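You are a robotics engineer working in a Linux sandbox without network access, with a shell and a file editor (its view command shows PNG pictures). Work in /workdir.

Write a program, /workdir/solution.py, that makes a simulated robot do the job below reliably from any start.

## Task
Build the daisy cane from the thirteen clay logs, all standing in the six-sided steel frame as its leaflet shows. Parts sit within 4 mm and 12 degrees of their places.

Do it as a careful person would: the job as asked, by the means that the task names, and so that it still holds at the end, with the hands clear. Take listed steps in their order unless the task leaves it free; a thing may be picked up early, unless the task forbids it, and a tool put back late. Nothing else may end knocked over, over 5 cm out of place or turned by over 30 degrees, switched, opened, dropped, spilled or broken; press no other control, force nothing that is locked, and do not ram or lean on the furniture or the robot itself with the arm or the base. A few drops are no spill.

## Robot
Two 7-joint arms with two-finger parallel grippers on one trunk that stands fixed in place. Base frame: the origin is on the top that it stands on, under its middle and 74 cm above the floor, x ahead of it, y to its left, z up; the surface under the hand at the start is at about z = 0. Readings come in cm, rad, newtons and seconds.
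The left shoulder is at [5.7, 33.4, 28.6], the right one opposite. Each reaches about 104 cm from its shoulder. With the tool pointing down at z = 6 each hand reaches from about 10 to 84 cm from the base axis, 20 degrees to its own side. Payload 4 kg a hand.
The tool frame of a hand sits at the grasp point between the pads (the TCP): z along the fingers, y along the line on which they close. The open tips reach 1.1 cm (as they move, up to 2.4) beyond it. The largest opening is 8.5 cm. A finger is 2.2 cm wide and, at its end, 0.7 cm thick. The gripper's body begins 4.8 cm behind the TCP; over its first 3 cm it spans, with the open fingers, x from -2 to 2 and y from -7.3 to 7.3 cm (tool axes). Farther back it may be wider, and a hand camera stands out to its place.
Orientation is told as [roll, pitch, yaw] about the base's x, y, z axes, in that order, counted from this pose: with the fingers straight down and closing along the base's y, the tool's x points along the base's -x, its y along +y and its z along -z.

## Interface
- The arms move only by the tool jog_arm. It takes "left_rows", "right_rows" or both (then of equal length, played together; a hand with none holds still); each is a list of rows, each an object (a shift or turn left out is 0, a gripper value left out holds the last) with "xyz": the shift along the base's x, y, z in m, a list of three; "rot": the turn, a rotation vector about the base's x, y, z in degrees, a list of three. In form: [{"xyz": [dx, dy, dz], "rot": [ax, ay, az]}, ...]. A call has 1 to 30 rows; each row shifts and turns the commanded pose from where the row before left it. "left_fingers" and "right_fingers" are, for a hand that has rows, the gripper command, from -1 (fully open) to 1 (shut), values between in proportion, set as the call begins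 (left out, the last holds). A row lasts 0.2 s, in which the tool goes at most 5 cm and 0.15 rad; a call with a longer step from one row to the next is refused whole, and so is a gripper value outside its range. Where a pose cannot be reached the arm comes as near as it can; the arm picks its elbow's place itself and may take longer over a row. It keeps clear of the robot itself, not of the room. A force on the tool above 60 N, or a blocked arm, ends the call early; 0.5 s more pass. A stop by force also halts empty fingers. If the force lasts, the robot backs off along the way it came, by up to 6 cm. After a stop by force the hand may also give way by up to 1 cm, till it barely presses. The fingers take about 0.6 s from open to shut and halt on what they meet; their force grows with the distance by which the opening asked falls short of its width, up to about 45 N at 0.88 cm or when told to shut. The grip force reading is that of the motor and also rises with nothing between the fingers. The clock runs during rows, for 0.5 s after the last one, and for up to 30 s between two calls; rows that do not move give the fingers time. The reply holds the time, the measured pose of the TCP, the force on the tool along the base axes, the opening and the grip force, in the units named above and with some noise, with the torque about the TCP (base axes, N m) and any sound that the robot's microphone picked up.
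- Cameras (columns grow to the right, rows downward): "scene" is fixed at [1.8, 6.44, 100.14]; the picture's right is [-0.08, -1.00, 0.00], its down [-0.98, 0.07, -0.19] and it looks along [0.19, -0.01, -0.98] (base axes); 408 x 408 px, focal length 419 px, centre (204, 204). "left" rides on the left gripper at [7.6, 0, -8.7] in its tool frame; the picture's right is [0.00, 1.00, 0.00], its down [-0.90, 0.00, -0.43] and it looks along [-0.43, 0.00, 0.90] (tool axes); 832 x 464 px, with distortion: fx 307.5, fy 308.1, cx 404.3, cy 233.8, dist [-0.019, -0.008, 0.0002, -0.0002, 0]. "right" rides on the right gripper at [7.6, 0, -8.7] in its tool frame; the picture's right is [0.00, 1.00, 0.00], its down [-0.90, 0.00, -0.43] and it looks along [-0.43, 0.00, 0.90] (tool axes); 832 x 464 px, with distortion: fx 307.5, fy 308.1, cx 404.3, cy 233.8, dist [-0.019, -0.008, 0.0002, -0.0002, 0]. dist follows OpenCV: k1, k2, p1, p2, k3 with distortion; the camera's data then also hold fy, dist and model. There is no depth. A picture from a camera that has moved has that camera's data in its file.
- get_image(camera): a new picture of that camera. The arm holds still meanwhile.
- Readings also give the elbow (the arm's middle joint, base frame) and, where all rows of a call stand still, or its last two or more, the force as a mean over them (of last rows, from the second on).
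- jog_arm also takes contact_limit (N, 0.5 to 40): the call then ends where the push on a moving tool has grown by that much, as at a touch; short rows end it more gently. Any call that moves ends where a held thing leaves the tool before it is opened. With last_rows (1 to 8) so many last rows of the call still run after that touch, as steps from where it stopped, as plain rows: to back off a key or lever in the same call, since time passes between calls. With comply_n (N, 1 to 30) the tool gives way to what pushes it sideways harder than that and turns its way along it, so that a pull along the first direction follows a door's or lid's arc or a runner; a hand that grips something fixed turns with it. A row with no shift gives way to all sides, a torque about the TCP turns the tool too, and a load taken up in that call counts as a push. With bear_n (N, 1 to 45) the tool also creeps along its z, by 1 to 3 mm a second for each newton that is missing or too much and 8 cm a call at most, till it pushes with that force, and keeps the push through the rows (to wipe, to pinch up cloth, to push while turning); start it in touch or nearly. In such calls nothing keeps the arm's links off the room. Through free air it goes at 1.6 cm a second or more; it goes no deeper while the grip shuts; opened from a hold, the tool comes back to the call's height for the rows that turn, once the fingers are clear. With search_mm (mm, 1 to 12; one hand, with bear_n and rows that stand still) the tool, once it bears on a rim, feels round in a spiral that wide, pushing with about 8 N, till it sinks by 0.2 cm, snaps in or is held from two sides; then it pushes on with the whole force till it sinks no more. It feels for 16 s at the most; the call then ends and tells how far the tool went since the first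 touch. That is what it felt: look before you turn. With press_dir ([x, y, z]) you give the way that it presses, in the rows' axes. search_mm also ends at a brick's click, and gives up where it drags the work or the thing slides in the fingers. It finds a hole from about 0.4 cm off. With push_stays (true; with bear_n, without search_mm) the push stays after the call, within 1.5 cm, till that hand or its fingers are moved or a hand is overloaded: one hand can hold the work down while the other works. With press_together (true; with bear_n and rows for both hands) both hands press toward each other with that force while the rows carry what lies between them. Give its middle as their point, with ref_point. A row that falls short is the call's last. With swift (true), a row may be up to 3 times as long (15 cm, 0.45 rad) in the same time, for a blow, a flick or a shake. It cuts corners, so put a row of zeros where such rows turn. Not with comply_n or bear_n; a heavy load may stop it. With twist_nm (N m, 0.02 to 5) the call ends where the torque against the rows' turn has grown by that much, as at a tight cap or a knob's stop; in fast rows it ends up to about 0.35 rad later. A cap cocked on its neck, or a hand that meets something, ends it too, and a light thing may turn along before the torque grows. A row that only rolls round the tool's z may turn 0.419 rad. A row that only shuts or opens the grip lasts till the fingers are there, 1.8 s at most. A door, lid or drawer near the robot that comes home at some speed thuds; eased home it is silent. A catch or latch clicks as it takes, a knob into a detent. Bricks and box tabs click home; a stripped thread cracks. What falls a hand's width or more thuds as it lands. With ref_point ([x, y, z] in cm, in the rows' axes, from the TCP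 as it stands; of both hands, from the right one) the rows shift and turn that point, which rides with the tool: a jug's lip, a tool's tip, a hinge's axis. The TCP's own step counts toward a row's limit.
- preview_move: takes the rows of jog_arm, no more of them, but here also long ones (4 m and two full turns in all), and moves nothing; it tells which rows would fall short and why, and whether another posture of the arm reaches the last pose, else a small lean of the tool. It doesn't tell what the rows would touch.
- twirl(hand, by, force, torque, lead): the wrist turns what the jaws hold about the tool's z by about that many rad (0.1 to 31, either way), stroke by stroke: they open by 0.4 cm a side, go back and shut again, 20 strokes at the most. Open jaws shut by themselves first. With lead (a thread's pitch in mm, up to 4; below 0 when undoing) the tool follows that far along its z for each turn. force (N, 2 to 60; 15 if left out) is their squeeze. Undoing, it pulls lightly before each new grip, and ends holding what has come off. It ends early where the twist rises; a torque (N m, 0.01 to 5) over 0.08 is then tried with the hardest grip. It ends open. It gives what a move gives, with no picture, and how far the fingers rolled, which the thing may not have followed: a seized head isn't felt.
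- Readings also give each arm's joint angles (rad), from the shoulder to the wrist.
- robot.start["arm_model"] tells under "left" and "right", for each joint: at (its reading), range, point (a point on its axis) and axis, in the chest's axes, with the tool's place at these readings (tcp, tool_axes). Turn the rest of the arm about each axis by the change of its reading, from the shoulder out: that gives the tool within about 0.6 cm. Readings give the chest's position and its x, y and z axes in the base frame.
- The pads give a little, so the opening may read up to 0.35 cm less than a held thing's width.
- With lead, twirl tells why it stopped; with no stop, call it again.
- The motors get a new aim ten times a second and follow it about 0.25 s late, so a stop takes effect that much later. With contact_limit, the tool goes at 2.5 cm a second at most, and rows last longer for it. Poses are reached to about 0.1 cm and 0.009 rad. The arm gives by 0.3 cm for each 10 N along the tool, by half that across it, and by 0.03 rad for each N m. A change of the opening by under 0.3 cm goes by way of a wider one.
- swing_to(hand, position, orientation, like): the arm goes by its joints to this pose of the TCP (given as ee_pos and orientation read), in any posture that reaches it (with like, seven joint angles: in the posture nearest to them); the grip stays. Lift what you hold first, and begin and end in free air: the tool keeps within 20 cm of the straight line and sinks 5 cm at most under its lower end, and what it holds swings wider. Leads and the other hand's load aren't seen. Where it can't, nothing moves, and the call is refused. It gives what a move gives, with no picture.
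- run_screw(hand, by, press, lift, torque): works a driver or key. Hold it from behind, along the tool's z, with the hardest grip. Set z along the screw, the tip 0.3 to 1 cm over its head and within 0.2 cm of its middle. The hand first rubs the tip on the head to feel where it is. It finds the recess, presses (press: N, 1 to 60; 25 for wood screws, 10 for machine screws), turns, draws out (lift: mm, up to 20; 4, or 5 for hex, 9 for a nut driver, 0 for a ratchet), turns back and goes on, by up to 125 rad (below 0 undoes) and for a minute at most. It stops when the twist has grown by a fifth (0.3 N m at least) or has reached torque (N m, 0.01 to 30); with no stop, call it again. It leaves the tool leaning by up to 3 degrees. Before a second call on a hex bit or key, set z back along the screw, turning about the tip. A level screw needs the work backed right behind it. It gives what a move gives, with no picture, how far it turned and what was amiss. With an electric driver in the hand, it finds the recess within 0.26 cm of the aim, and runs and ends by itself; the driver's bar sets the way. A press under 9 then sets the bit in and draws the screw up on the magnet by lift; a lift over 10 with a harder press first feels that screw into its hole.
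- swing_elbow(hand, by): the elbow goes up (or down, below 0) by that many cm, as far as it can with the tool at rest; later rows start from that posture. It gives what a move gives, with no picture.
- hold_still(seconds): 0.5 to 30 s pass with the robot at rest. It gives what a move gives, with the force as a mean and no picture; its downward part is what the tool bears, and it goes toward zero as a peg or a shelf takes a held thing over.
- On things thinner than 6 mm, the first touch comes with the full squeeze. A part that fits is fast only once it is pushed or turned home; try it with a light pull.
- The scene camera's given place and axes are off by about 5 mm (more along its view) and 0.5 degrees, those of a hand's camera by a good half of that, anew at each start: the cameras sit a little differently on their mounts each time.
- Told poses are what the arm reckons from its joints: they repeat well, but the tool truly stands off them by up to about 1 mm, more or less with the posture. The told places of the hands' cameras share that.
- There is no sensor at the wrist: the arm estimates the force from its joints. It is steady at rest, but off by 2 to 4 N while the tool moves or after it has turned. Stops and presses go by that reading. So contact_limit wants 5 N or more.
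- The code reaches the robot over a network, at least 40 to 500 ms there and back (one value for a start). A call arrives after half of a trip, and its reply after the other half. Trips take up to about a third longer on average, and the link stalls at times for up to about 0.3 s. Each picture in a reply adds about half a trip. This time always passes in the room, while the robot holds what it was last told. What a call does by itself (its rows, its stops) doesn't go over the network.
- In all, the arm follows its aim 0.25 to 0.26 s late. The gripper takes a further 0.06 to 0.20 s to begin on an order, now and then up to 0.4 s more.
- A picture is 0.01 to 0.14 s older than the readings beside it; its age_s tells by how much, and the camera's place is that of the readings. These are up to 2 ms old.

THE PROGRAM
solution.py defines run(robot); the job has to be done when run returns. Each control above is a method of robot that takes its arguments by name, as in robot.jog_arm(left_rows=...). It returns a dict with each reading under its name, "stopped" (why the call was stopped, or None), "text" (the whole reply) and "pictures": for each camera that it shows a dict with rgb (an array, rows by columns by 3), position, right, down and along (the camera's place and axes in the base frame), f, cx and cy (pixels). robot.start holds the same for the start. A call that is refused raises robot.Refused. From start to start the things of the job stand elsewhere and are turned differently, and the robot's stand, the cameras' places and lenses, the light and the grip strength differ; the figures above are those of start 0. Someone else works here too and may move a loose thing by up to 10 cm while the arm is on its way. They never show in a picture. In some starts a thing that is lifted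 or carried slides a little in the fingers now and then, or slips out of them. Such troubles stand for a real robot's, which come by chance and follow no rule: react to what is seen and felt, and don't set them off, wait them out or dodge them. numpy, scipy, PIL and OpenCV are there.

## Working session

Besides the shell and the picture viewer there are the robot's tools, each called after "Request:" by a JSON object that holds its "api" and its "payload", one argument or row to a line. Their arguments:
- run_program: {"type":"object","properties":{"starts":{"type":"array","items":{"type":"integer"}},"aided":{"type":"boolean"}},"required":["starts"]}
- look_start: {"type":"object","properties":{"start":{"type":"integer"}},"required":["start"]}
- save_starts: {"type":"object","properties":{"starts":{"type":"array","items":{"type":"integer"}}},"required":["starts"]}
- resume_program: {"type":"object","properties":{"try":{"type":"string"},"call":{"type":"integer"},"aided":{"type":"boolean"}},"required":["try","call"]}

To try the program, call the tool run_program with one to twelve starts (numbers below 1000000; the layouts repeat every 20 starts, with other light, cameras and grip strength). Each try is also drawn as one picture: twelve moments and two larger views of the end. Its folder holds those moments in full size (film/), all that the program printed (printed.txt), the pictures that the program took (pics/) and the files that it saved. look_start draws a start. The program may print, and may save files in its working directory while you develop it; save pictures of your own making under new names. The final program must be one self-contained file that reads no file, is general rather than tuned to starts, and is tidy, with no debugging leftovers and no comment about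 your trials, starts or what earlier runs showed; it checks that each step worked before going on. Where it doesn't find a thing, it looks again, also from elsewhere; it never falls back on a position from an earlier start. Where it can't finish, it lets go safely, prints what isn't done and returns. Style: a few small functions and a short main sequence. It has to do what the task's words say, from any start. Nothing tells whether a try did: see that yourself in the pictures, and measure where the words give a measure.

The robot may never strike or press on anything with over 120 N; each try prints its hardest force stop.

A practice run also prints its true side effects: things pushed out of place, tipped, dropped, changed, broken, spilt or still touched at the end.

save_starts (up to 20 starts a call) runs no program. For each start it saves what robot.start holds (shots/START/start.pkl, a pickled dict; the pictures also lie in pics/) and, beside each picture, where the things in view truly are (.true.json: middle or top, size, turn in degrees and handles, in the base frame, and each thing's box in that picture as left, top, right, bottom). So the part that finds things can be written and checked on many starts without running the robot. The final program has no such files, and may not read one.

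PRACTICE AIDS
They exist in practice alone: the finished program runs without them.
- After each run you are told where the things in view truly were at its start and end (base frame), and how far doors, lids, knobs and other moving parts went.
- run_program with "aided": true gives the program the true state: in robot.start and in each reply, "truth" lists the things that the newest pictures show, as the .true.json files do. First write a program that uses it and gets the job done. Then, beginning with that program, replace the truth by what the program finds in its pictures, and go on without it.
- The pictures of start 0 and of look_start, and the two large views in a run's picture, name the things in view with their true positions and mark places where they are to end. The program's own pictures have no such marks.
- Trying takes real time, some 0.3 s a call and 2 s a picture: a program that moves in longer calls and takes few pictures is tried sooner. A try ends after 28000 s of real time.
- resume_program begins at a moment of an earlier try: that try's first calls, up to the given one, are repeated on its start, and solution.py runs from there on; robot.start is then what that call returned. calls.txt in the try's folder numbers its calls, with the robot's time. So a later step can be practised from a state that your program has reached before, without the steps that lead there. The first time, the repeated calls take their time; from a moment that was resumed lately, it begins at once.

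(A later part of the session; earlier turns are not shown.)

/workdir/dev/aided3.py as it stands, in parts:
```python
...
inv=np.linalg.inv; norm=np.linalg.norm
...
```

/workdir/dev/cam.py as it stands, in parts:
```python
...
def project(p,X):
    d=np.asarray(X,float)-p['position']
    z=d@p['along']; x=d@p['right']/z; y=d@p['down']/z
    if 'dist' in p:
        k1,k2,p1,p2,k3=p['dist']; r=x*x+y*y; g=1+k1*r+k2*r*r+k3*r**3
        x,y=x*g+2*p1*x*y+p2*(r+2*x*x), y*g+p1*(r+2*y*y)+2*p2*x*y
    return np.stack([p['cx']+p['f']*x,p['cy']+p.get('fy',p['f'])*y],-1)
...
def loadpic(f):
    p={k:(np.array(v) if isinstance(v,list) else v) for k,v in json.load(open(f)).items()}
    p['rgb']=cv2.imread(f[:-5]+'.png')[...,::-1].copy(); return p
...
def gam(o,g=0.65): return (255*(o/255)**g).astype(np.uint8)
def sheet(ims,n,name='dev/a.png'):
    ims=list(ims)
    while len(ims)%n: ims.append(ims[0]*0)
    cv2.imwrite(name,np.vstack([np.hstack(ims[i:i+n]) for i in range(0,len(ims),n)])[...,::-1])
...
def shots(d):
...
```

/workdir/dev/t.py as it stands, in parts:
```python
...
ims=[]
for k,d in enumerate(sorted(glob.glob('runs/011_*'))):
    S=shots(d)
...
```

View /workdir/dev/a.png

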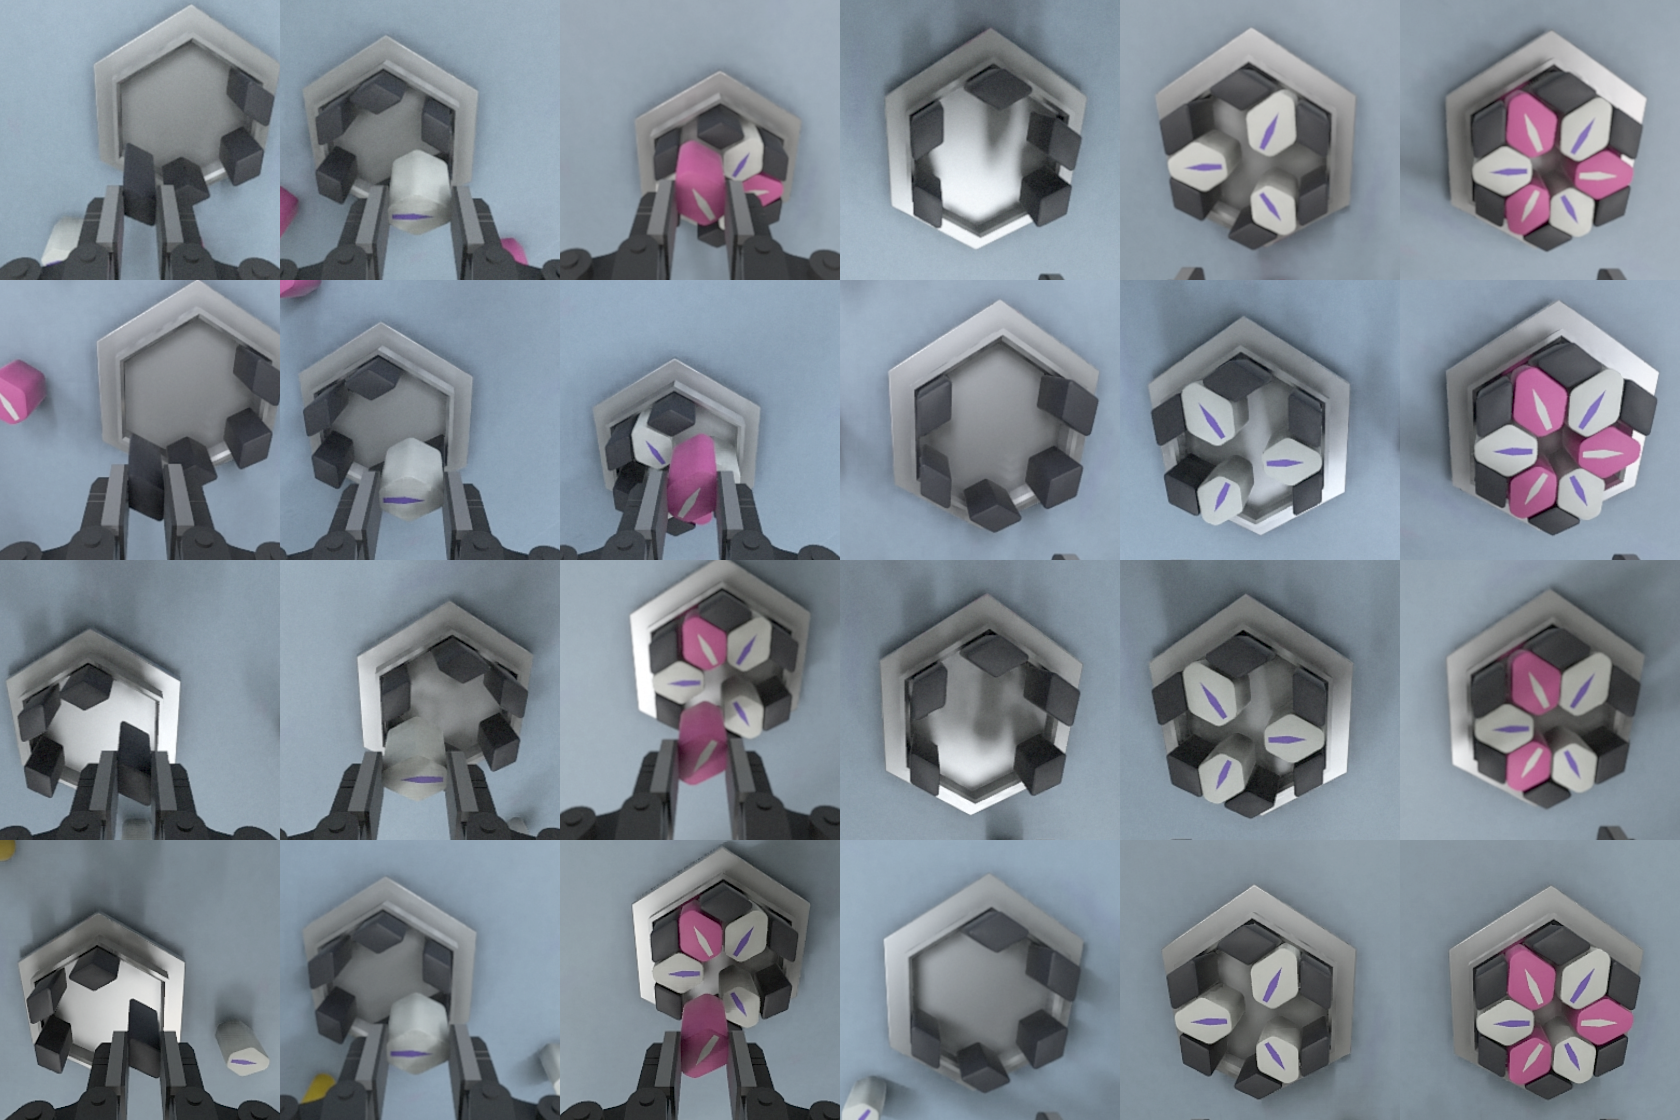

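```bash
cd /workdir; cat > dev/p1.py <<'EOF'
"""Builds the daisy cane: thirteen clay logs, stood in the steel frame in the leaflet's order.

Lengths are in cm, angles in degrees and poses are 4 x 4 matrices. A log's frame lies in its
middle, with z along the log and x toward a petal's tip. A hand's frame lies in its TCP; unturned,
the fingers point down and close along y, and the camera is on the -x side.
"""
from collections import namedtuple
from itertools import product

import cv2
import numpy as np
from numpy.linalg import inv, norm
from scipy.spatial.transform import Rotation


# ---------------------------------------------------------------- geometry

def pose(x=0., y=0., z=0., yaw=0., pitch=0., roll=0.):
    matrix = np.eye(4)
    matrix[:3, :3] = Rotation.from_euler('xyz', [roll, pitch, yaw], degrees=True).as_matrix()
    matrix[:3, 3] = x, y, z
    return matrix


def carry(matrix, points):
    return np.asarray(points) @ matrix[:3, :3].T + matrix[:3, 3]


def heading(vector):
    return np.degrees(np.arctan2(vector[1], vector[0]))


def wrap(angle, period=360):
    return (angle + period / 2) % period - period / 2


def level(angles):
    """Level unit vectors."""
    angles = np.radians(angles)
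    return np.stack([np.cos(angles), np.sin(angles), 0 * angles], -1)


def ring(faces, z, inset=0.):
    """Points round a rounded polygon with faces (normal, distance, radius of the next corner)."""
    points = []
    for (a, near, radius), (b, far, _) in zip(faces, faces[1:] + faces[:1]):
        corner = np.linalg.solve(level([a, b])[:, :2], [near - radius, far - radius])
        points += list([*corner, z] + (radius - inset) * level(a + np.linspace(0, (b - a) % 360, 5)))
    return np.array(points)


# ---------------------------------------------------------------- the parts and the leaflet

HALF = 1.8  # half a log's length
FLOOR = 0.9  # height of the frame's floor
PLATE = ring([(a, 5.4, 0.02) for a in range(0, 360, 60)], FLOOR)
PETAL = [(0, 1.39, .4), (60, 1.017, .3), (120, 1.148, .38), (180, 1.39, .38), (240, 1.148, .3), (300, 1.017, .4)]
RHOMB = [(a, 0.738, 0.19) for a in (30, 150, 210, 330)]
ROUND = [(a, 0.9, 0.9) for a in range(0, 360, 60)]
VEIN = np.array([(x, y, HALF) for x, y in ((-1.19, .128), (-1.19, -.128), (-.29, .187), (-.29, -.187), (.575, 0))])


class Kind:
    def __init__(self, name, faces, period, bevel=0.1):
        self.name, self.faces, self.period = name, faces, period
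        self.top = np.vstack([ring(faces, HALF - bevel * down, bevel * inset) for down, inset in ((0, 1), (.3, .3), (1, 0))])
        self.body = np.vstack([self.top, self.top * [1, 1, -1]])
        self.marks = [(VEIN, -1)] if faces is PETAL else []


BLACK, WHITE, PINK, YELLOW = KINDS = Kind('black', RHOMB, 180), Kind('white', PETAL, 360), Kind('pink', PETAL, 360), Kind('yellow', ROUND, 10, 0.2)


# ---------------------------------------------------------------- seeing

class View:
    """A hand camera's picture. tint[name] runs from -1 to 1 and is positive on that colour."""

    def __init__(self, picture, mount):
        self.lens = picture
        self.told = np.vstack([np.column_stack([picture[k] for k in ('right', 'down', 'along', 'position')]), [0, 0, 0, 1]])
        self.pose = self.told @ mount
        rgb = cv2.GaussianBlur(picture['rgb'].astype(np.float32), (0, 0), 0.8) + 2
        lit = rgb[rgb[..., 1] > 0.7 * rgb.mean()]
        blue = lit[:, 2] / lit[:, 0]
        self.rgb = rgb / np.median(lit[blue > 0.93 * np.percentile(blue, 85)], 0)  # the table is 1
        (r, g, b), light = cv2.split(self.rgb), self.rgb.mean(2)
        warm = (r - b) / (r + b)
        pink = np.minimum(((r + b) / 2 - g) / light / 0.32, warm / 0.1) - 1
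        yellow = (g - b) / light / 0.5 - 1
        white = np.minimum(warm / 0.06 - 1, -3 * np.maximum(pink, yellow))
        tints = dict(black=(0.55 - light) / 0.3, white=white, pink=pink, yellow=yellow)
        self.tint = {name: np.clip(tint, -1, 1) for name, tint in tints.items()}

    def pixels(self, points, nudge=np.eye(4)):
        ahead = carry(inv(self.pose @ nudge), points)
        q = ahead[..., :2] / ahead[..., 2:]
        r = (q * q).sum(-1, keepdims=True)
        k1, k2, p1, p2, k3 = self.lens['dist']
        q = q * (1 + k1 * r + k2 * r ** 2 + k3 * r ** 3 + 2 * q @ [[p2], [p1]]) + r * [p2, p1]
        return q * [self.lens['f'], self.lens['fy']] + [self.lens['cx'] - .5, self.lens['cy'] - .5]

    def points(self, pixels, z):
        """Where the rays through these pixels meet the height z."""
        lens = self.lens
        matrix = np.array([[lens['f'], 0, lens['cx'] - .5], [0, lens['fy'], lens['cy'] - .5], [0, 0, 1]])
        q = cv2.undistortPoints(np.reshape(pixels, (-1, 1, 2)).astype(float), matrix, np.array(lens['dist']))
        rays = np.insert(q[:, 0], 2, 1, axis=1) @ self.pose[:3, :3].T
        return self.pose[:3, 3] + rays * (z - self.pose[2, 3]) / rays[:, 2:]

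    def patches(self, name, least=1.3, most=25.):
        """Outlines, in pixels, of the patches of a colour and a size (cm2) that lie on the table."""
        table = cv2.dilate(np.uint8(np.max(list(self.tint.values()), 0) < 0), np.ones((7, 7)))
        mask = cv2.morphologyEx(np.uint8(self.tint[name] > 0), cv2.MORPH_OPEN, np.ones((3, 3)))
        for rim in cv2.findContours(mask, cv2.RETR_LIST, cv2.CHAIN_APPROX_NONE)[0]:
            area = cv2.contourArea(np.float32(self.points(rim, HALF)[:, :2]), oriented=True)
            inside = cv2.mean(self.tint[name], cv2.fillPoly(0 * mask, [rim], 1))[0]
            if least < area < most and inside > 0.15 and table[rim[:, 0, 1], rim[:, 0, 0]].mean() > 0.4:
                yield rim[:, 0]


def outline(pixels):
    """Weights that mix the pixels into even samples of their convex outline, and its normals."""
    hull = cv2.convexHull(np.float32(pixels), returnPoints=False)[:, 0]
    hull = np.append(hull, hull[0])
    sides = np.diff(pixels[hull], axis=0)
    lengths = norm(sides, axis=1) + 1e-9
    run = np.interp(np.arange(0, lengths.sum() - 1, 2), np.cumsum([0, *lengths]), range(len(hull)))
    side, share, corners = run.astype(int), run[:, None] % 1, np.eye(len(pixels))[hull]
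    normals = sides[:, ::-1] * [1, -1] / lengths[:, None]
    return corners[side] * (1 - share) + corners[side + 1] * share, normals[side]


def edges(image, samples, normals, reach):
    """Offset and strength of the best edge along each normal; in a tint it has to fall outward."""
    along = np.arange(-reach - 1, reach + 1.1, .25)
    grid = np.float32(samples[:, None] + along[:, None] * normals[:, None])
    profile = cv2.remap(image, grid, None, cv2.INTER_CUBIC, borderMode=cv2.BORDER_REPLICATE)
    fall = profile[:, :-8] - profile[:, 8:]
    fall = norm(fall, axis=2) / 0.1 if fall.ndim == 3 else fall / 0.4
    peak = (fall[:, 1:-1] > fall[:, :-2]) & (fall[:, 1:-1] >= fall[:, 2:])
    fall, along = fall[:, 1:-1] * peak, along[5:-5]
    return along[fall.argmax(1)], np.clip(fall.max(1), 0, 1)


def fit(views, name, shapes, start, slack, reaches):
    """Moves convex shapes from the pose start until their outlines lie on the views' edges.

    slack is how far each of a pose's six numbers may be off; six more do the same for the camera's
    mount. Gives the pose, the change of the mount and the share of the outlines that was seen.
    """
    parts = list(product(views, shapes))
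    scale = np.diag(np.pad(slack, (0, 12 - len(slack))))[:, np.flatnonzero(slack)]

    def project(x):
        placed, nudge = start @ pose(*scale[:6] @ x), pose(*scale[6:] @ x)
        return [view.pixels(carry(placed, points), nudge) for view, (points, _) in parts]

    x, unit = np.zeros(scale.shape[1]), np.eye(scale.shape[1])
    for reach in reaches:
        rows = []
        for (view, (_, sign)), pixels, *moved in zip(parts, project(x), *map(project, x + unit / 1e3)):
            mix, normals = outline(pixels)
            found = edges(sign * view.tint[name] if reach > 2 else view.rgb, mix @ pixels, normals, reach)
            rows.append(np.vstack([*found, 1e3 * (mix @ (moved - pixels) * normals).sum(2)]))
        offset, strength, *slope = np.hstack(rows)
        slope, miss = np.array(slope), offset
        for width in reach / np.array([1, 2, 4, 4]):
            weighted = slope * strength / (1 + (miss / width) ** 2) ** 2
            step = np.linalg.solve(weighted @ slope.T + unit, weighted @ offset - x)
            miss = offset - step @ slope
        x = x + step
    return start @ pose(*scale[:6] @ x), pose(*scale[6:] @ x), np.mean(strength * (abs(miss) < 0.8))


def resting_poses(kind, spot):
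    """The ways in which a log can stand or lie at a spot of the table."""
    standing = [pose(*spot[:2], HALF, yaw) for yaw in range(0, kind.period, 10)]
    return standing + [pose(*spot[:2], height, yaw, 90) @ pose(yaw=-normal)
                       for yaw in range(0, 180, 10) for normal, height, _ in kind.faces]


def match(view, kind, log, reach=20):
    """Slides a log's picture to where it covers most of its colour; gives that score and pose."""
    middle = view.pixels(log[:3, 3])
    stamp = np.zeros((101, 101), np.float32)
    for points, sign in [(kind.body, 1)] + kind.marks * int(log[2, 2] > 0.9):
        corners = np.int32(16 * (view.pixels(carry(log, points)) - middle + 50))
        cv2.fillConvexPoly(stamp, cv2.convexHull(corners), max(sign, 0), shift=4)
    area = cv2.getRectSubPix(view.tint[kind.name], (101 + 2 * reach,) * 2, tuple(middle))
    _, score, _, corner = cv2.minMaxLoc(cv2.matchTemplate(area, stamp, cv2.TM_CCORR))
    return score, pose(*view.points(middle + corner - reach, log[2, 3])[0] - log[:3, 3]) @ log


def fit_log(views, kind, log, slack, reaches, axes=np.eye(4)):
    start = pose(*(log - axes)[:3, 3]) @ axes
    shapes = [(carry(inv(start) @ log, points), sign) for points, sign in [(kind.body, 1)] + kind.marks * int(log[2, 2] > 0.9)]
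    end, _, seen = fit(views, kind.name, shapes, start, slack, reaches)
    return end @ inv(start) @ log, seen
EOF
cat > dev/t1.py <<'EOF'
import sys; sys.path.insert(0,'dev')
from cam import *
from p1 import *
np.set_printoptions(precision=2,suppress=True,linewidth=170)
FR={0:(33,5),1:(28,5),2:(33,10),3:(33,0),4:(33,0),5:(28,15),6:(28,5),7:(33,0),8:(33,5),9:(33,0),10:(33,-5),11:(28,0),12:(28,0),13:(28,5),14:(33,-15),15:(33,10),16:(33,-5),17:(28,0),18:(33,10),19:(33,5)}
CAL={}
for d in sorted(glob.glob('runs/011_*')):
    S=shots(d); F=np.array([*FR[int(d.split('start')[1])%20],0])
    for side in('right','left'):
        s=[s for s in S if s['tag']=='survey' and s['side']==side][0]; v=View(loadpic(s['file']),np.eye(4)); msg=''
        for k in KINDS:
            P=[v.points(r.mean(0),HALF)[0] for r in v.patches(k.name)]; T=[np.array(t['centre']) for t in s['truth'] if k.name in t['name']]
            for p in P:
                if min([norm(p-t) for t in T]+[9])>1.2: msg+=f' extra {k.name}{p[:2].round()}'
            for t in T:
                if min([norm(p-t) for p in P]+[9])>1.2: msg+=f' MISS {k.name}{t[:2]}'
        fr=[v.points(r,FLOOR).mean(0) for r in v.patches('white',80,135)]
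        V=[View(loadpic(s['file']),np.eye(4)) for s in S if s['tag']=='cal' and s['side']==side]
        f,m,seen=fit(V+[v],'white',[(PLATE,1)],pose(*fr[0][:2]),[1,1,.003,3,0,0,.3,.3,.3,.3,.3,.3],(20,12,6,3,2,2,1.5))
        print(d[-7:],side,len(fr),f[:3,3]-F,round(heading(f[:,0]),2),m[:3,3],Rotation.from_matrix(m[:3,:3]).as_rotvec(degrees=True),round(seen,2),msg)
        CAL[d,side]=f,m,F
pickle.dump(CAL,open('dev/cal.pkl','wb'))
EOF
time python dev/t1.py
```

```text
start10 right 1 [-0.05  0.07 -0.  ] -0.37 [ 0.02  0.26 -0.41] [ 0.01 -0.12 -0.14] 0.86  extra black[ 10. -36.] extra black[ 8. 28.] extra black[ 4. -2.]
start10 left 2 [-0.05  0.04 -0.  ] 0.16 [ 0.06 -0.01 -0.29] [-0.21 -0.04 -0.14] 0.85  extra black[35. 34.] extra black[35. 29.] extra black[35. 24.] extra black[ 8. 28.] extra black[ 4. -2.] extra white[46. 81.] extra white[ 5. 39.] MISS white[ 48.2 -12.5]
start11 right 2 [ 0.07 -0.06  0.  ] -0.13 [-0.14  0.18 -0.4 ] [-0.03 -0.21  0.27] 0.89  extra black[68. 64.] extra black[31.  9.] extra black[ 11. -35.] extra black[ 9. 28.] extra black[ 5. -2.] extra white[60. 65.]
start11 left 2 [0.06 0.05 0.  ] -0.14 [-0.1   0.24 -0.37] [ 0.16 -0.24 -0.07] 0.91  extra black[ 68. -51.] extra black[31. 29.] extra black[ 9. 29.] extra black[ 5. -1.] extra white[41. 83.]
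start12 right 3 [0.11 0.07 0.  ] -0.08 [-0.02  0.05 -0.15] [ 0.13 -0.18 -0.1 ] 0.86  extra black[69. 65.] extra black[ 9. 28.] extra black[ 5. -2.] extra white[61. 66.]
start12 left 2 [-0.    0.07  0.  ] -0.03 [-0.38 -0.24 -0.35] [-0.14  0.09 -0.22] 0.86  extra black[31. 29.] extra black[ 18. -25.] extra black[ 9. 29.] extra black[ 5. -1.] extra white[41. 83.]
start13 right 2 [-0.06 -0.14 -0.  ] -0.32 [ 0.38 -0.21 -0.29] [ 0.07 -0.02  0.2 ] 0.84  extra black[69. 67.] extra black[32. 18.] extra black[19.  4.] extra black[ 11. -36.] extra black[ 9. 27.] extra black[ 5. -3.]
start13 left 2 [-0. -0.  0.] -0.07 [-0.15  0.06  0.37] [-0.27 -0.31 -0.1 ] 0.88  extra black[19.  6.] extra black[ 8. 29.] extra black[ 4. -1.]
start16 right 2 [-0.08  0.09  0.  ] -0.07 [ 0.03 -0.19 -0.4 ] [0.12 0.13 0.01] 0.8  extra black[ 11. -36.] extra black[  8. -63.] extra black[ 8. 27.] extra black[ 5. -3.] extra white[ 47. -11.]
start16 left 2 [ 0.04 -0.01  0.  ] -0.08 [-0.05  0.39 -0.45] [ 0.25 -0.08  0.15] 0.83  extra black[35. 24.] extra black[35. 34.] extra black[ 8. 28.] extra black[ 5. -2.] extra white[46. 81.] MISS yellow[ 47.3 -11.4]
start17 right 2 [-0.13 -0.04 -0.  ] -0.67 [ 0.24 -0.08 -0.02] [0.46 0.09 0.18] 0.83  extra black[26.  8.] extra black[ 19. -18.] extra black[11.  6.] extra black[ 11. -36.] extra black[ 9. 27.] extra black[  7. -58.] extra black[ 5. -3.]
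start17 left 2 [ 0.03  0.05 -0.  ] 0.02 [-0.05  0.32 -0.67] [ 0.15 -0.07  0.06] 0.87  extra black[31. 29.] extra black[31. 34.] extra black[ 9. 28.] extra black[ 5. -2.] MISS black[44.5 -7.9] extra white[41. 83.]
_start8 right 4 [ 0.07 -0.07  0.  ] -0.2 [0.07 0.22 0.39] [ 0.13  0.05 -0.13] 0.83  extra black[74. 68.] extra black[12.  6.] extra black[ 10. -36.] extra black[ 8. 28.] extra black[ 4. -2.] extra black[  6. -54.] extra white[12.  6.] MISS white[46.5  7.6]
_start8 left 1 [0.02 0.02 0.  ] 0.39 [-0.04  0.05 -0.79] [ 0.01  0.09 -0.11] 0.83  extra black[40. 60.] extra black[35. 34.] extra black[  7. -52.] extra black[ 8. 27.] extra black[ 5. -2.]
_start9 right 3 [-0.04 -0.03 -0.  ] 0.14 [-0.11 -0.2  -0.9 ] [ 0.18 -0.1  -0.21] 0.86  extra black[45.  6.] extra black[ 9. 27.] extra black[  7. -57.] extra black[ 5. -2.]
_start9 left 2 [ 0.02 -0.01  0.  ] 0.09 [ 0.04  0.06 -0.43] [ 0.08  0.15 -0.13] 0.84  extra black[40. 56.] extra black[36. 34.] extra black[36. 29.] extra black[  7. -57.] extra black[ 9. 28.] extra black[ 5. -2.] extra white[46. 83.] MISS pink[ 47.7 -10. ]
real	0m6.440s
user	0m6.349s
sys	0m0.176s
```

```bash
cd /workdir; cat > dev/t2.py <<'EOF'
import sys; sys.path.insert(0,'dev')
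from cam import *
from p1 import *
import copy
np.set_printoptions(precision=2,suppress=True,linewidth=170)
CAL=pickle.load(open('dev/cal.pkl','rb')); TRUE={}
KI=[BLACK]*6+[WHITE]*3+[PINK]*3+[YELLOW]
ims=[]
for (d,side),(f,m,F) in CAL.items():
    S=[s for s in shots(d) if s['side']==side]; out=[]
    for s in S:
        if s['tag'].endswith('_pre'):
            k=KI[int(s['tag'].split('_')[0])]; v=View(loadpic(s['file']),m); p=np.array(s['state']['ee_pos'])
            t=[t for t in s['truth'] if k.name in t['name'] and norm((t['centre']-p)[:2])<.5]
            if not t: continue
            L=pose(*t[0]['centre'],t[0]['yaw'])
            _,n,seen=fit([v],k.name,[(k.body,1)]+k.marks,L,[0,0,0,1,0,0,.5,.5,1],(8,4,3,2,1.5,1.5))
            out.append([*n[:3,3],seen,KINDS.index(k)])
    out=np.array(out); print(d[-7:],side,m[:3,3],np.median(out[:,:3],0),out[:,2],out[:,4].astype(int))
    TRUE[d,side]=m@pose(*np.median(out[:,:3],0))
    if len(ims)<8 and d[-2:] in('t9','13'):
        for s in [s for s in S if s['tag']=='cal'][:2]:
            p=loadpic(s['file']); v=View(p,m); px=v.pixels(carry(f,PLATE)); c=(px.mean(0)-105).astype(int).clip(0)
            im=cv2.resize(gam(p['rgb'][c[1]:c[1]+105,c[0]:c[0]+210]),None,fx=4,fy=4,interpolation=cv2.INTER_CUBIC)
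            mix,_=outline(px)
            for q in (mix@px)[::3]: cv2.circle(im,tuple(((q-c+.5)*4-.5).round().astype(int)),1,(255,0,0),-1)
            ims.append(im)
sheet(ims,2); pickle.dump(TRUE,open('dev/true.pkl','wb'))
EOF
time python dev/t2.py
```

```text
start10 right [ 0.02  0.26 -0.41] [-0.05 -0.01 -0.  ] [ 0.01 -0.01 -0.02  0.02] [1 2 2 2]
start10 left [ 0.06 -0.01 -0.29] [-0.03 -0.01 -0.08] [-0.16 -0.12 -0.06 -0.1  -0.12 -0.06 -0.04  0.06] [0 0 0 0 0 0 1 1]
start11 right [-0.14  0.18 -0.4 ] [ 0.01 -0.11 -0.06] [ 0.   -0.09 -0.08  0.09 -0.01 -0.06  0.04 -0.09 -0.08] [0 0 0 1 1 1 2 2 2]
start11 left [-0.1   0.24 -0.37] [-0.08  0.02 -0.07] [-0.05 -0.13 -0.09  0.49] [0 0 0 3]
start12 right [-0.02  0.05 -0.15] [ 0.06 -0.1  -0.08] [-0.08 -0.15 -0.15 -0.15 -0.08  0.09 -0.04 -0.03] [0 0 0 0 1 1 2 2]
start12 left [-0.38 -0.24 -0.35] [-0.04  0.03 -0.04] [-0.08 -0.06 -0.02  0.27] [0 0 1 3]
start13 right [ 0.38 -0.21 -0.29] [-0.07 -0.08 -0.02] [-0.12 -0.04  0.04 -0.01 -0.02 -0.02] [0 1 1 1 2 2]
start13 left [-0.15  0.06  0.37] [-0.05 -0.06 -0.06] [-0.1  -0.07 -0.06 -0.11 -0.05  0.3 ] [0 0 0 0 2 3]
start16 right [ 0.03 -0.19 -0.4 ] [-0.09 -0.08 -0.17] [-0.25 -0.19 -0.27 -0.32 -0.18 -0.16  0.09 -0.06 -0.03  0.34] [0 0 0 0 0 0 1 1 1 3]
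start16 left [-0.05  0.39 -0.45] [-0.04 -0.05 -0.04] [-0.02 -0.06 -0.04] [2 2 2]
start17 right [ 0.24 -0.08 -0.02] [-0.05 -0.09 -0.02] [-0.15 -0.04 -0.03 -0.02 -0.01 -0.    0.3 ] [0 0 0 1 1 1 3]
start17 left [-0.05  0.32 -0.67] [-0.04 -0.03 -0.13] [-0.2  -0.27 -0.28 -0.06 -0.02 -0.  ] [0 0 0 2 2 2]
_start8 right [0.07 0.22 0.39] [-0.   -0.03 -0.06] [-0.18  0.14 -0.06 -0.1   0.32] [0 1 2 2 3]
_start8 left [-0.04  0.05 -0.79] [ 0.   -0.04 -0.08] [-0.08 -0.14 -0.11 -0.09 -0.08 -0.01  0.06 -0.02] [0 0 0 0 0 1 1 2]
_start9 right [-0.11 -0.2  -0.9 ] [ 0.02 -0.07 -0.01] [-0.01 -0.04 -0.04 -0.01  0.02  0.32] [0 1 2 2 2 3]
_start9 left [ 0.04  0.06 -0.43] [ 0.02 -0.05 -0.15] [-0.15 -0.21 -0.15 -0.19 -0.12 -0.11 -0.02] [0 0 0 0 0 1 1]
real	0m6.961s
user	0m6.971s
sys	0m0.148s
```

View /workdir/dev/a.png

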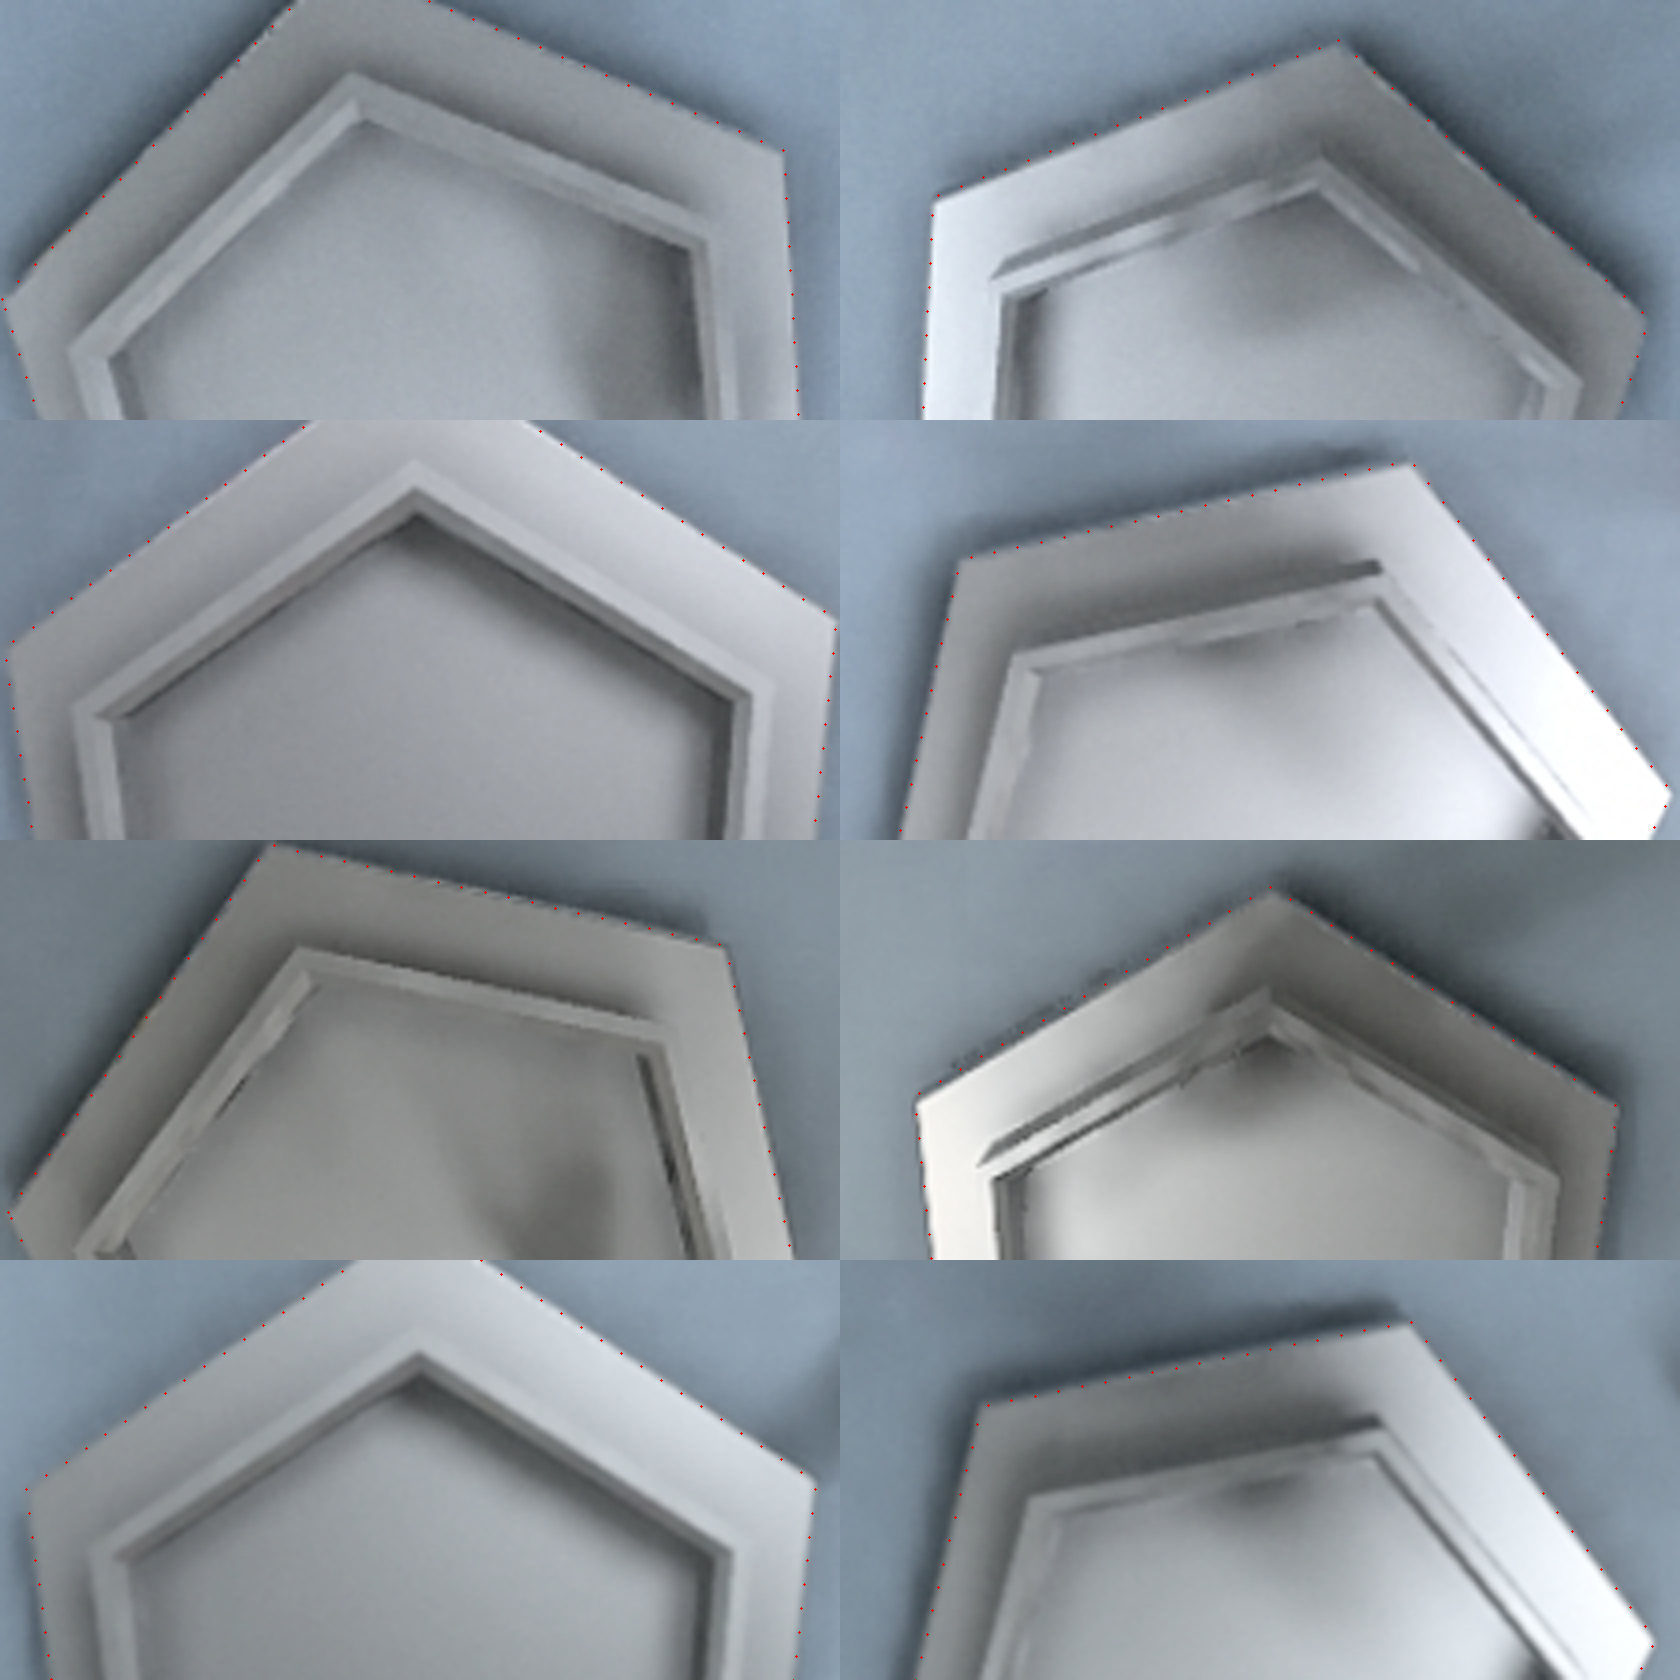

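```bash
cd /workdir; sed -i 's/ROUND = \[(a, 0.9, 0.9)/ROUND = [(a, 0.91, 0.91)/; s/ROUND, 10, 0.2)/ROUND, 10, 0.15)/' dev/p1.py; cat > dev/t3.py <<'EOF'
import sys; sys.path.insert(0,'dev')
from cam import *
from p1 import *
np.set_printoptions(precision=2,suppress=True,linewidth=170)
CAL=pickle.load(open('dev/cal.pkl','rb'))
KI=[BLACK]*6+[WHITE]*3+[PINK]*3+[YELLOW]
R={}
def add(k,v,s): R.setdefault(k,[]).append((v,s['run'][-7:]+' '+s['tag']))
for (d,side),(f,m,F) in CAL.items():
    S=[s for s in shots(d) if s['side']==side]
    for s in S:
        tag=s['tag'].split('_')[-1]
        if tag=='survey':
            v=View(loadpic(s['file']),m); A=[];B=[]
            for t in s['truth']:
                k=[k for k in KINDS if k.name in t['name']]
                if k:
                    L,seen=fit_log([v],k[0],pose(*t['centre'],t['yaw']),[.5,.5,0,1],(6,3,2,1.5))
                    if seen>.6: A.append(t['centre']);B.append(L[:3,3])
            A=np.array(A);B=np.array(B); add('scale',[100*(np.sum((A-A.mean(0))*(B-B.mean(0)))/np.sum((A-A.mean(0))**2)-1),m[2,3]],s)
        if tag not in('look','pre','over','grip'): continue
        k=KI[int(s['tag'].split('_')[0])]; v=View(loadpic(s['file']),m); H=pose(*s['state']['ee_pos'],*np.degrees(s['state']['orientation'])[::-1])
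        p=v.told[:3,3] if tag=='look' else H[:3,3]
        t=[t for t in s['truth'] if k.name in t['name'] and norm((t['centre']-p)[:2])<.6]
        if not t: continue
        t=t[0]; T=pose(*t['centre'],t['yaw'])
        if tag=='look':
            sc,L=max((match(v,k,l) for l in resting_poses(k,p+np.random.uniform(-.7,.7,3))),key=lambda a:a[0])
            L,seen=fit_log([v],k,L,[.3,.3,0,10],(4,3,2,1.5))
            add(tag+k.name,[*(L-T)[:2,3],wrap(heading(L[:,0])-t['yaw'],k.period),seen,sc],s)
        if tag=='pre':
            L,seen=fit_log([v],k,pose(*np.random.uniform(-.2,.2,2))@T,[.3,.3,0,5],(8,4,2,1.5))
            add(tag+k.name,[*(inv(H)@(L-T))[:2,3],wrap(heading(L[:,0])-t['yaw'],k.period),seen],s); G=inv(pose(z=-2)@H)@T
        if tag in('over','grip'):
            L,seen=fit_log([v],k,H@G,[.1,.1,.1,2,2,.5],(12,8,4,3,2,1.5),H)
            e=inv(H)@L
            add(tag+k.name,[*(inv(H)@(L-T))[:3,3],np.degrees(np.arccos(L[2,2]))-t['tilt'],np.degrees(e[0,2]),seen],s)
for k in sorted(R):
    v=np.array([a for a,_ in R[k]]); print(k,len(v),'med',np.median(v,0),'sd',v.std(0),'min',v.min(0),'max',v.max(0))
    if 'over' in k:
        for a,n in R[k]:
            if abs(a[4])>2 or abs(a[2])>.2: print('     ',n,np.array(a))
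print(np.array([a for a,_ in R['scale']]).T)
EOF
time python dev/t3.py
```

```text
gripblack 47 med [0.08 0.01 0.05 0.34 0.08 0.53] sd [0.08 0.15 0.06 0.58 0.71 0.2 ] min [-0.12 -0.28 -0.06 -0.93 -0.91  0.27] max [0.2  0.36 0.2  2.28 2.45 0.96]
grippink 23 med [0.06 0.03 0.   0.12 0.06 0.87] sd [0.06 0.05 0.03 0.42 0.31 0.04] min [-0.05 -0.08 -0.07 -0.84 -0.42  0.74] max [0.17 0.12 0.07 0.6  0.65 0.94]
gripwhite 24 med [ 0.08  0.04 -0.01  0.49  0.4   0.78] sd [0.07 0.06 0.03 0.46 0.36 0.05] min [-0.05 -0.12 -0.06 -0.93 -0.02  0.7 ] max [0.23 0.16 0.05 1.31 1.43 0.87]
gripyellow 7 med [ 0.04  0.05  0.03  0.05 -0.06  0.81] sd [0.04 0.06 0.03 0.47 0.3  0.05] min [-0.02 -0.07 -0.02 -0.83 -0.49  0.75] max [0.12 0.12 0.07 0.37 0.46 0.9 ]
lookblack 48 med [  0.03   0.02   0.15   1.   347.92] sd [ 0.09  0.14  5.41  0.14 50.69] min [ -0.16  -0.66 -33.29   0.29 224.06] max [  0.22   0.21  16.52   1.   468.62]
lookpink 23 med [  0.02   0.06  -0.25   0.95 727.59] sd [ 0.07  0.07  0.79  0.02 29.41] min [ -0.14  -0.11  -2.17   0.91 680.83] max [  0.14   0.16   1.32   0.99 815.89]
lookwhite 24 med [ -0.01   0.01   0.15   0.98 837.7 ] sd [ 0.09  0.09  0.49  0.01 27.17] min [ -0.19  -0.15  -0.95   0.97 778.74] max [  0.18   0.15   1.     1.   887.78]
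lookyellow 8 med [ -0.05   0.09  -1.02   0.87 340.22] sd [ 0.07  0.05  2.91  0.08 17.21] min [ -0.11  -0.01  -5.     0.74 299.59] max [  0.12   0.13   4.7    1.   363.22]
overblack 47 med [ 0.09 -0.01  0.08  0.43 -0.09  0.52] sd [0.07 0.19 0.08 1.42 0.84 0.18] min [-0.11 -0.33 -0.06 -7.35 -1.37  0.28] max [0.25 0.33 0.4  1.45 2.58 0.91]
      start10 3_over [-0.11  0.05  0.4  -7.35  1.64  0.5 ]
      start17 1_over [-0.08  0.11  0.29 -4.15  2.58  0.6 ]
overpink 21 med [ 0.03 -0.    0.02  0.16  0.09  0.86] sd [0.06 0.07 0.04 0.45 0.65 0.06] min [-0.04 -0.11 -0.07 -0.79 -2.05  0.69] max [0.16 0.11 0.11 0.68 1.2  0.94]
      start10 10_over [ 0.04 -0.01  0.01 -0.78 -2.05  0.86]
overwhite 24 med [0.09 0.01 0.01 0.03 0.79 0.87] sd [0.08 0.07 0.05 0.37 1.2  0.04] min [-0.13 -0.1  -0.09 -0.87 -1.18  0.77] max [0.2  0.12 0.13 0.87 5.54 0.95]
      start10 6_over [-0.13  0.07  0.12 -0.19  5.54  0.85]
      start11 8_over [ 0.04 -0.05  0.13  0.11  3.38  0.87]
      start13 7_over [0.19 0.07 0.06 0.43 2.17 0.93]
overyellow 7 med [0.01 0.07 0.01 0.08 0.4  0.85] sd [0.06 0.05 0.04 0.54 0.3  0.1 ] min [-0.09 -0.   -0.01 -0.5   0.33  0.63] max [0.07 0.14 0.1  0.98 1.06 0.89]
preblack 47 med [ 0.05  0.05 -0.13  0.99] sd [0.07 0.07 0.65 0.05] min [-0.07 -0.18 -1.33  0.79] max [0.21 0.17 1.24 1.  ]
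prepink 23 med [ 0.06  0.04 -0.16  0.96] sd [0.06 0.05 0.4  0.02] min [-0.08 -0.1  -0.82  0.93] max [0.15 0.12 0.6  0.99]
prewhite 24 med [ 0.02  0.01 -0.05  0.89] sd [0.08 0.06 0.5  0.05] min [-0.06 -0.1  -1.14  0.79] max [0.22 0.15 0.8  0.98]
preyellow 7 med [-0.    0.05  0.55  1.  ] sd [0.06 0.04 0.56 0.03] min [-0.04 -0.02 -0.47  0.9 ] max [0.14 0.1  1.33 1.  ]
scale 16 med [ 0.28 -0.38] sd [0.09 0.34] min [ 0.1 -0.9] max [0.41 0.39]
[[ 0.22  0.26  0.18  0.15  0.15  0.15  0.33  0.34  0.41  0.16  0.34  0.35  0.1   0.32  0.35  0.29]
 [-0.41 -0.29 -0.4  -0.37 -0.15 -0.35 -0.29  0.37 -0.4  -0.45 -0.02 -0.67  0.39 -0.79 -0.9  -0.43]]
real	0m35.413s
user	0m34.998s
sys	0m0.504s
```

```bash
cd /workdir; cat > dev/t.py <<'EOF'
import sys; sys.path.insert(0,'dev')
from cam import *
from p1 import *
CAL=pickle.load(open('dev/cal.pkl','rb')); A=[]
for (d,side),(f,m,F) in CAL.items():
    for s in shots(d):
        if s['side']==side and s['tag'] in [f'{i}_look' for i in range(6)]:
            p=loadpic(s['file']); v=View(p,m); c=v.pixels([*v.told[:2,3],3.6]).astype(int)
            sl=np.s_[c[1]-35:c[1]+35,c[0]-35:c[0]+35]; t=v.tint['black'][sl]
            A.append((v.rgb[c[1]-3:c[1]+3,c[0]-3:c[0]+3].mean((0,1)),(t>0).sum(),np.vstack([gam(p['rgb'][sl]),np.dstack([np.uint8(127+127*t),np.uint8(255*(t>0)),np.uint8(127+127*v.tint['white'][sl])])])))
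A.sort(key=lambda a:-a[0].mean()); print(np.array([a[0] for a in A[:5]+A[-3:]]).round(2)); ims=[a[2] for a in A[:4]]
A.sort(key=lambda a:-a[1]); ims+=[a[2] for a in A[:4]]
sheet([cv2.resize(i,None,fx=3,fy=3) for i in ims],8)
EOF
python dev/t.py
```

```text
[[0.49 0.44 0.41]
 [0.46 0.4  0.38]
 [0.46 0.4  0.38]
 [0.45 0.4  0.37]
 [0.44 0.39 0.37]
 [0.31 0.27 0.26]
 [0.3  0.26 0.25]
 [0.3  0.26 0.24]]
```

View /workdir/dev/a.png

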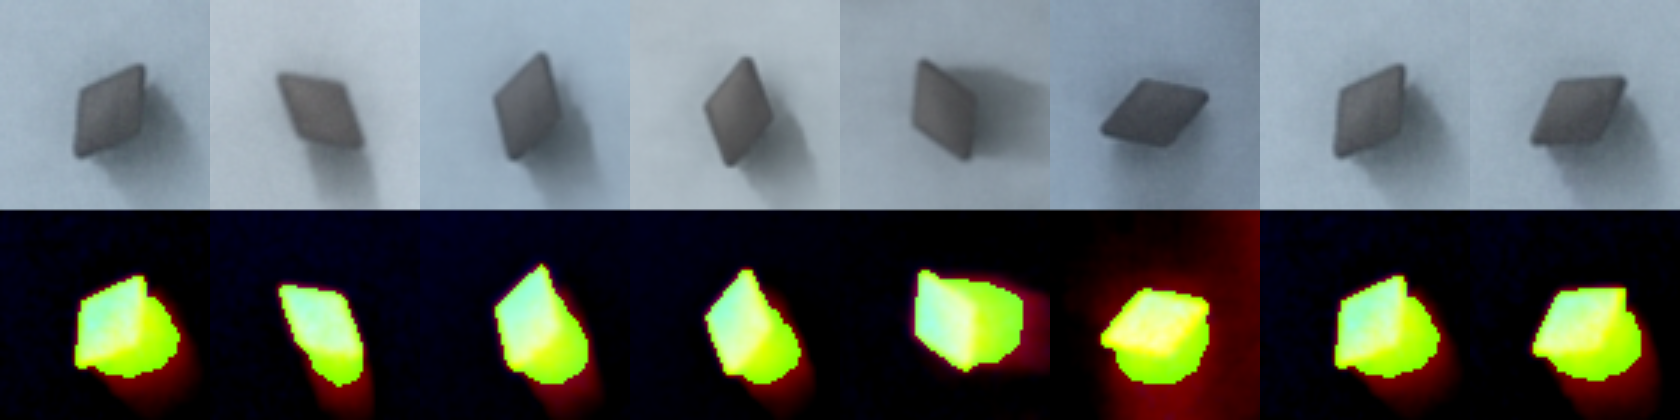

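```bash
cd /workdir; sed -i 's|black=(0.55 - light) / 0.3|black=(0.36 + np.clip(2.5 * warm, 0, 0.2) - light) / 0.25|' dev/p1.py; cat > dev/t4.py <<'EOF'
import sys; sys.path.insert(0,'dev')
from cam import *
from p1 import *
np.set_printoptions(precision=2,suppress=True,linewidth=170)
CAL=pickle.load(open('dev/cal.pkl','rb'))
R={}
rng=np.random.default_rng(0)
def add(k,v,s): R.setdefault(k,[]).append((v,s['run'][-7:]+' '+s['tag']))
for (d,side),(f,m,F) in CAL.items():
    S=[s for s in shots(d) if s['side']==side]
    for a,b in list(zip(S,S[1:])):
        if not a['tag'].endswith('insa') or rng.random()<.5: continue
        V=[View(loadpic(s['file']),m) for s in(a,b)]; n=int(a['tag'].split('_')[0])
        f2,_,seen=fit(V,'white',[(PLATE,1)],f,[.1,.1,0,.2],(4,2,1.5)); add('frame',[*(f2-f)[:3,3],0,seen],a)
        for t in b['truth']:
            k=[k for k in KINDS if k.name in t['name']]
            if not k or norm((t['centre']-F)[:2])>4: continue
            k=k[0]; T=pose(*(t['centre']+f2[:3,3]-F),t['yaw']); st=T@pose(*rng.uniform(-.3,.3,2),0,rng.uniform(-10,10))
            if k is BLACK: var={'top':([(k.top,1)],(10,6,4,3,2,1.5)),'body':([(k.body,1)],(10,6,4,3,2,1.5)),'both':([(k.top,1),(k.body,1)],(10,6,4,3,2,1.5))}
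            elif k.marks: var={'vein':(k.marks,(10,6,4,3,2,1.5)),'both':([(k.top,1)]+k.marks,(10,6,4,3,2,1.5))}
            else: var={'top':([(k.top,1)],(10,6,4,3,2,1.5))}
            for nm,(sh,re) in var.items():
                L,_,seen=fit(V,k.name,sh,st,[.3,.3,.03,10],re)
                L,_,seen=fit(V,k.name,[(k.top,1)]+k.marks,L,[.3,.3,.2,10],(2,2,1.5))
                add(k.name+nm+('late' if n>5 else 'early'),[*(L-T)[:3,3],wrap(heading(L[:,0])-t['yaw'],k.period),seen],a)
for k in sorted(R):
    v=np.array([a for a,_ in R[k]]); bad=(norm(v[:,:2],axis=1)>.2)|(abs(v[:,3])>5.1); print(k,len(v),'bad',bad.sum(),'med',np.median(v,0),'sd',v[~bad].std(0),'seen',v[~bad,4].min().round(2),np.sort(v[bad,4])[-4:])
EOF
time python dev/t4.py & python dev/t3.py | grep black; wait
```

```text
blackbodyearly 75 bad 0 med [ 0.01  0.01  0.05 -0.02  0.65] sd [0.05 0.04 0.06 1.5  0.06] seen 0.53 []
blackbodylate 200 bad 16 med [0.   0.03 0.07 0.09 0.65] sd [0.05 0.05 0.07 1.7  0.11] seen 0.43 [0.5  0.51 0.59 0.83]
blackbothearly 75 bad 0 med [0.01 0.01 0.06 0.02 0.65] sd [0.05 0.04 0.05 1.46 0.06] seen 0.53 []
blackbothlate 200 bad 13 med [0.   0.03 0.08 0.13 0.65] sd [0.05 0.05 0.07 1.84 0.11] seen 0.39 [0.55 0.58 0.59 0.82]
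blacktopearly 75 bad 1 med [0.01 0.01 0.05 0.05 0.66] sd [0.04 0.04 0.05 1.56 0.06] seen 0.54 [0.51]
blacktoplate 200 bad 16 med [0.   0.03 0.08 0.08 0.65] sd [0.05 0.05 0.08 1.84 0.1 ] seen 0.43 [0.57 0.58 0.61 0.81]
frame 55 bad 0 med [ 0.   -0.01  0.    0.    0.71] sd [0.02 0.02 0.   0.   0.08] seen 0.5 []
pinkbothlate 34 bad 0 med [ 0.01 -0.    0.12  0.2   0.76] sd [0.04 0.04 0.05 0.57 0.06] seen 0.6 []
pinkveinlate 34 bad 0 med [0.01 0.   0.12 0.24 0.78] sd [0.04 0.04 0.07 0.58 0.06] seen 0.6 []
whitebothlate 88 bad 8 med [ 0.01  0.03  0.12 -0.07  0.81] sd [0.05 0.05 0.07 0.76 0.11] seen 0.42 [0.39 0.47 0.59 0.64]
whiteveinlate 88 bad 0 med [ 0.    0.02  0.13 -0.06  0.82] sd [0.04 0.04 0.05 0.72 0.08] seen 0.62 []
yellowtoplate 6 bad 1 med [ 0.02  0.03  0.11 -1.64  0.79] sd [0.02 0.02 0.07 3.01 0.07] seen 0.68 [0.35]
gripblack 47 med [ 0.08  0.04  0.01  0.29 -0.04  0.75] sd [0.07 0.13 0.06 0.49 0.56 0.19] min [-0.11 -0.3  -0.06 -0.8  -1.07  0.27] max [0.18 0.36 0.19 1.57 1.65 0.97]
lookblack 48 med [  0.02   0.03   0.12   1.   311.76] sd [ 0.08  0.07  0.64  0.02 52.2 ] min [ -0.16  -0.18  -1.62   0.9  184.08] max [  0.22   0.21   1.41   1.   391.83]
overblack 47 med [ 0.07  0.04  0.08  0.5  -0.01  0.51] sd [0.07 0.19 0.09 1.49 0.83 0.19] min [-0.07 -0.32 -0.07 -7.43 -1.36  0.25] max [0.24 0.34 0.43 1.55 1.85 0.92]
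preblack 47 med [ 0.05  0.05 -0.13  0.98] sd [0.07 0.07 0.66 0.04] min [-0.08 -0.18 -1.35  0.84] max [0.21 0.17 1.18 1.  ]
real	0m23.595s
user	0m23.069s
sys	0m0.195s
```

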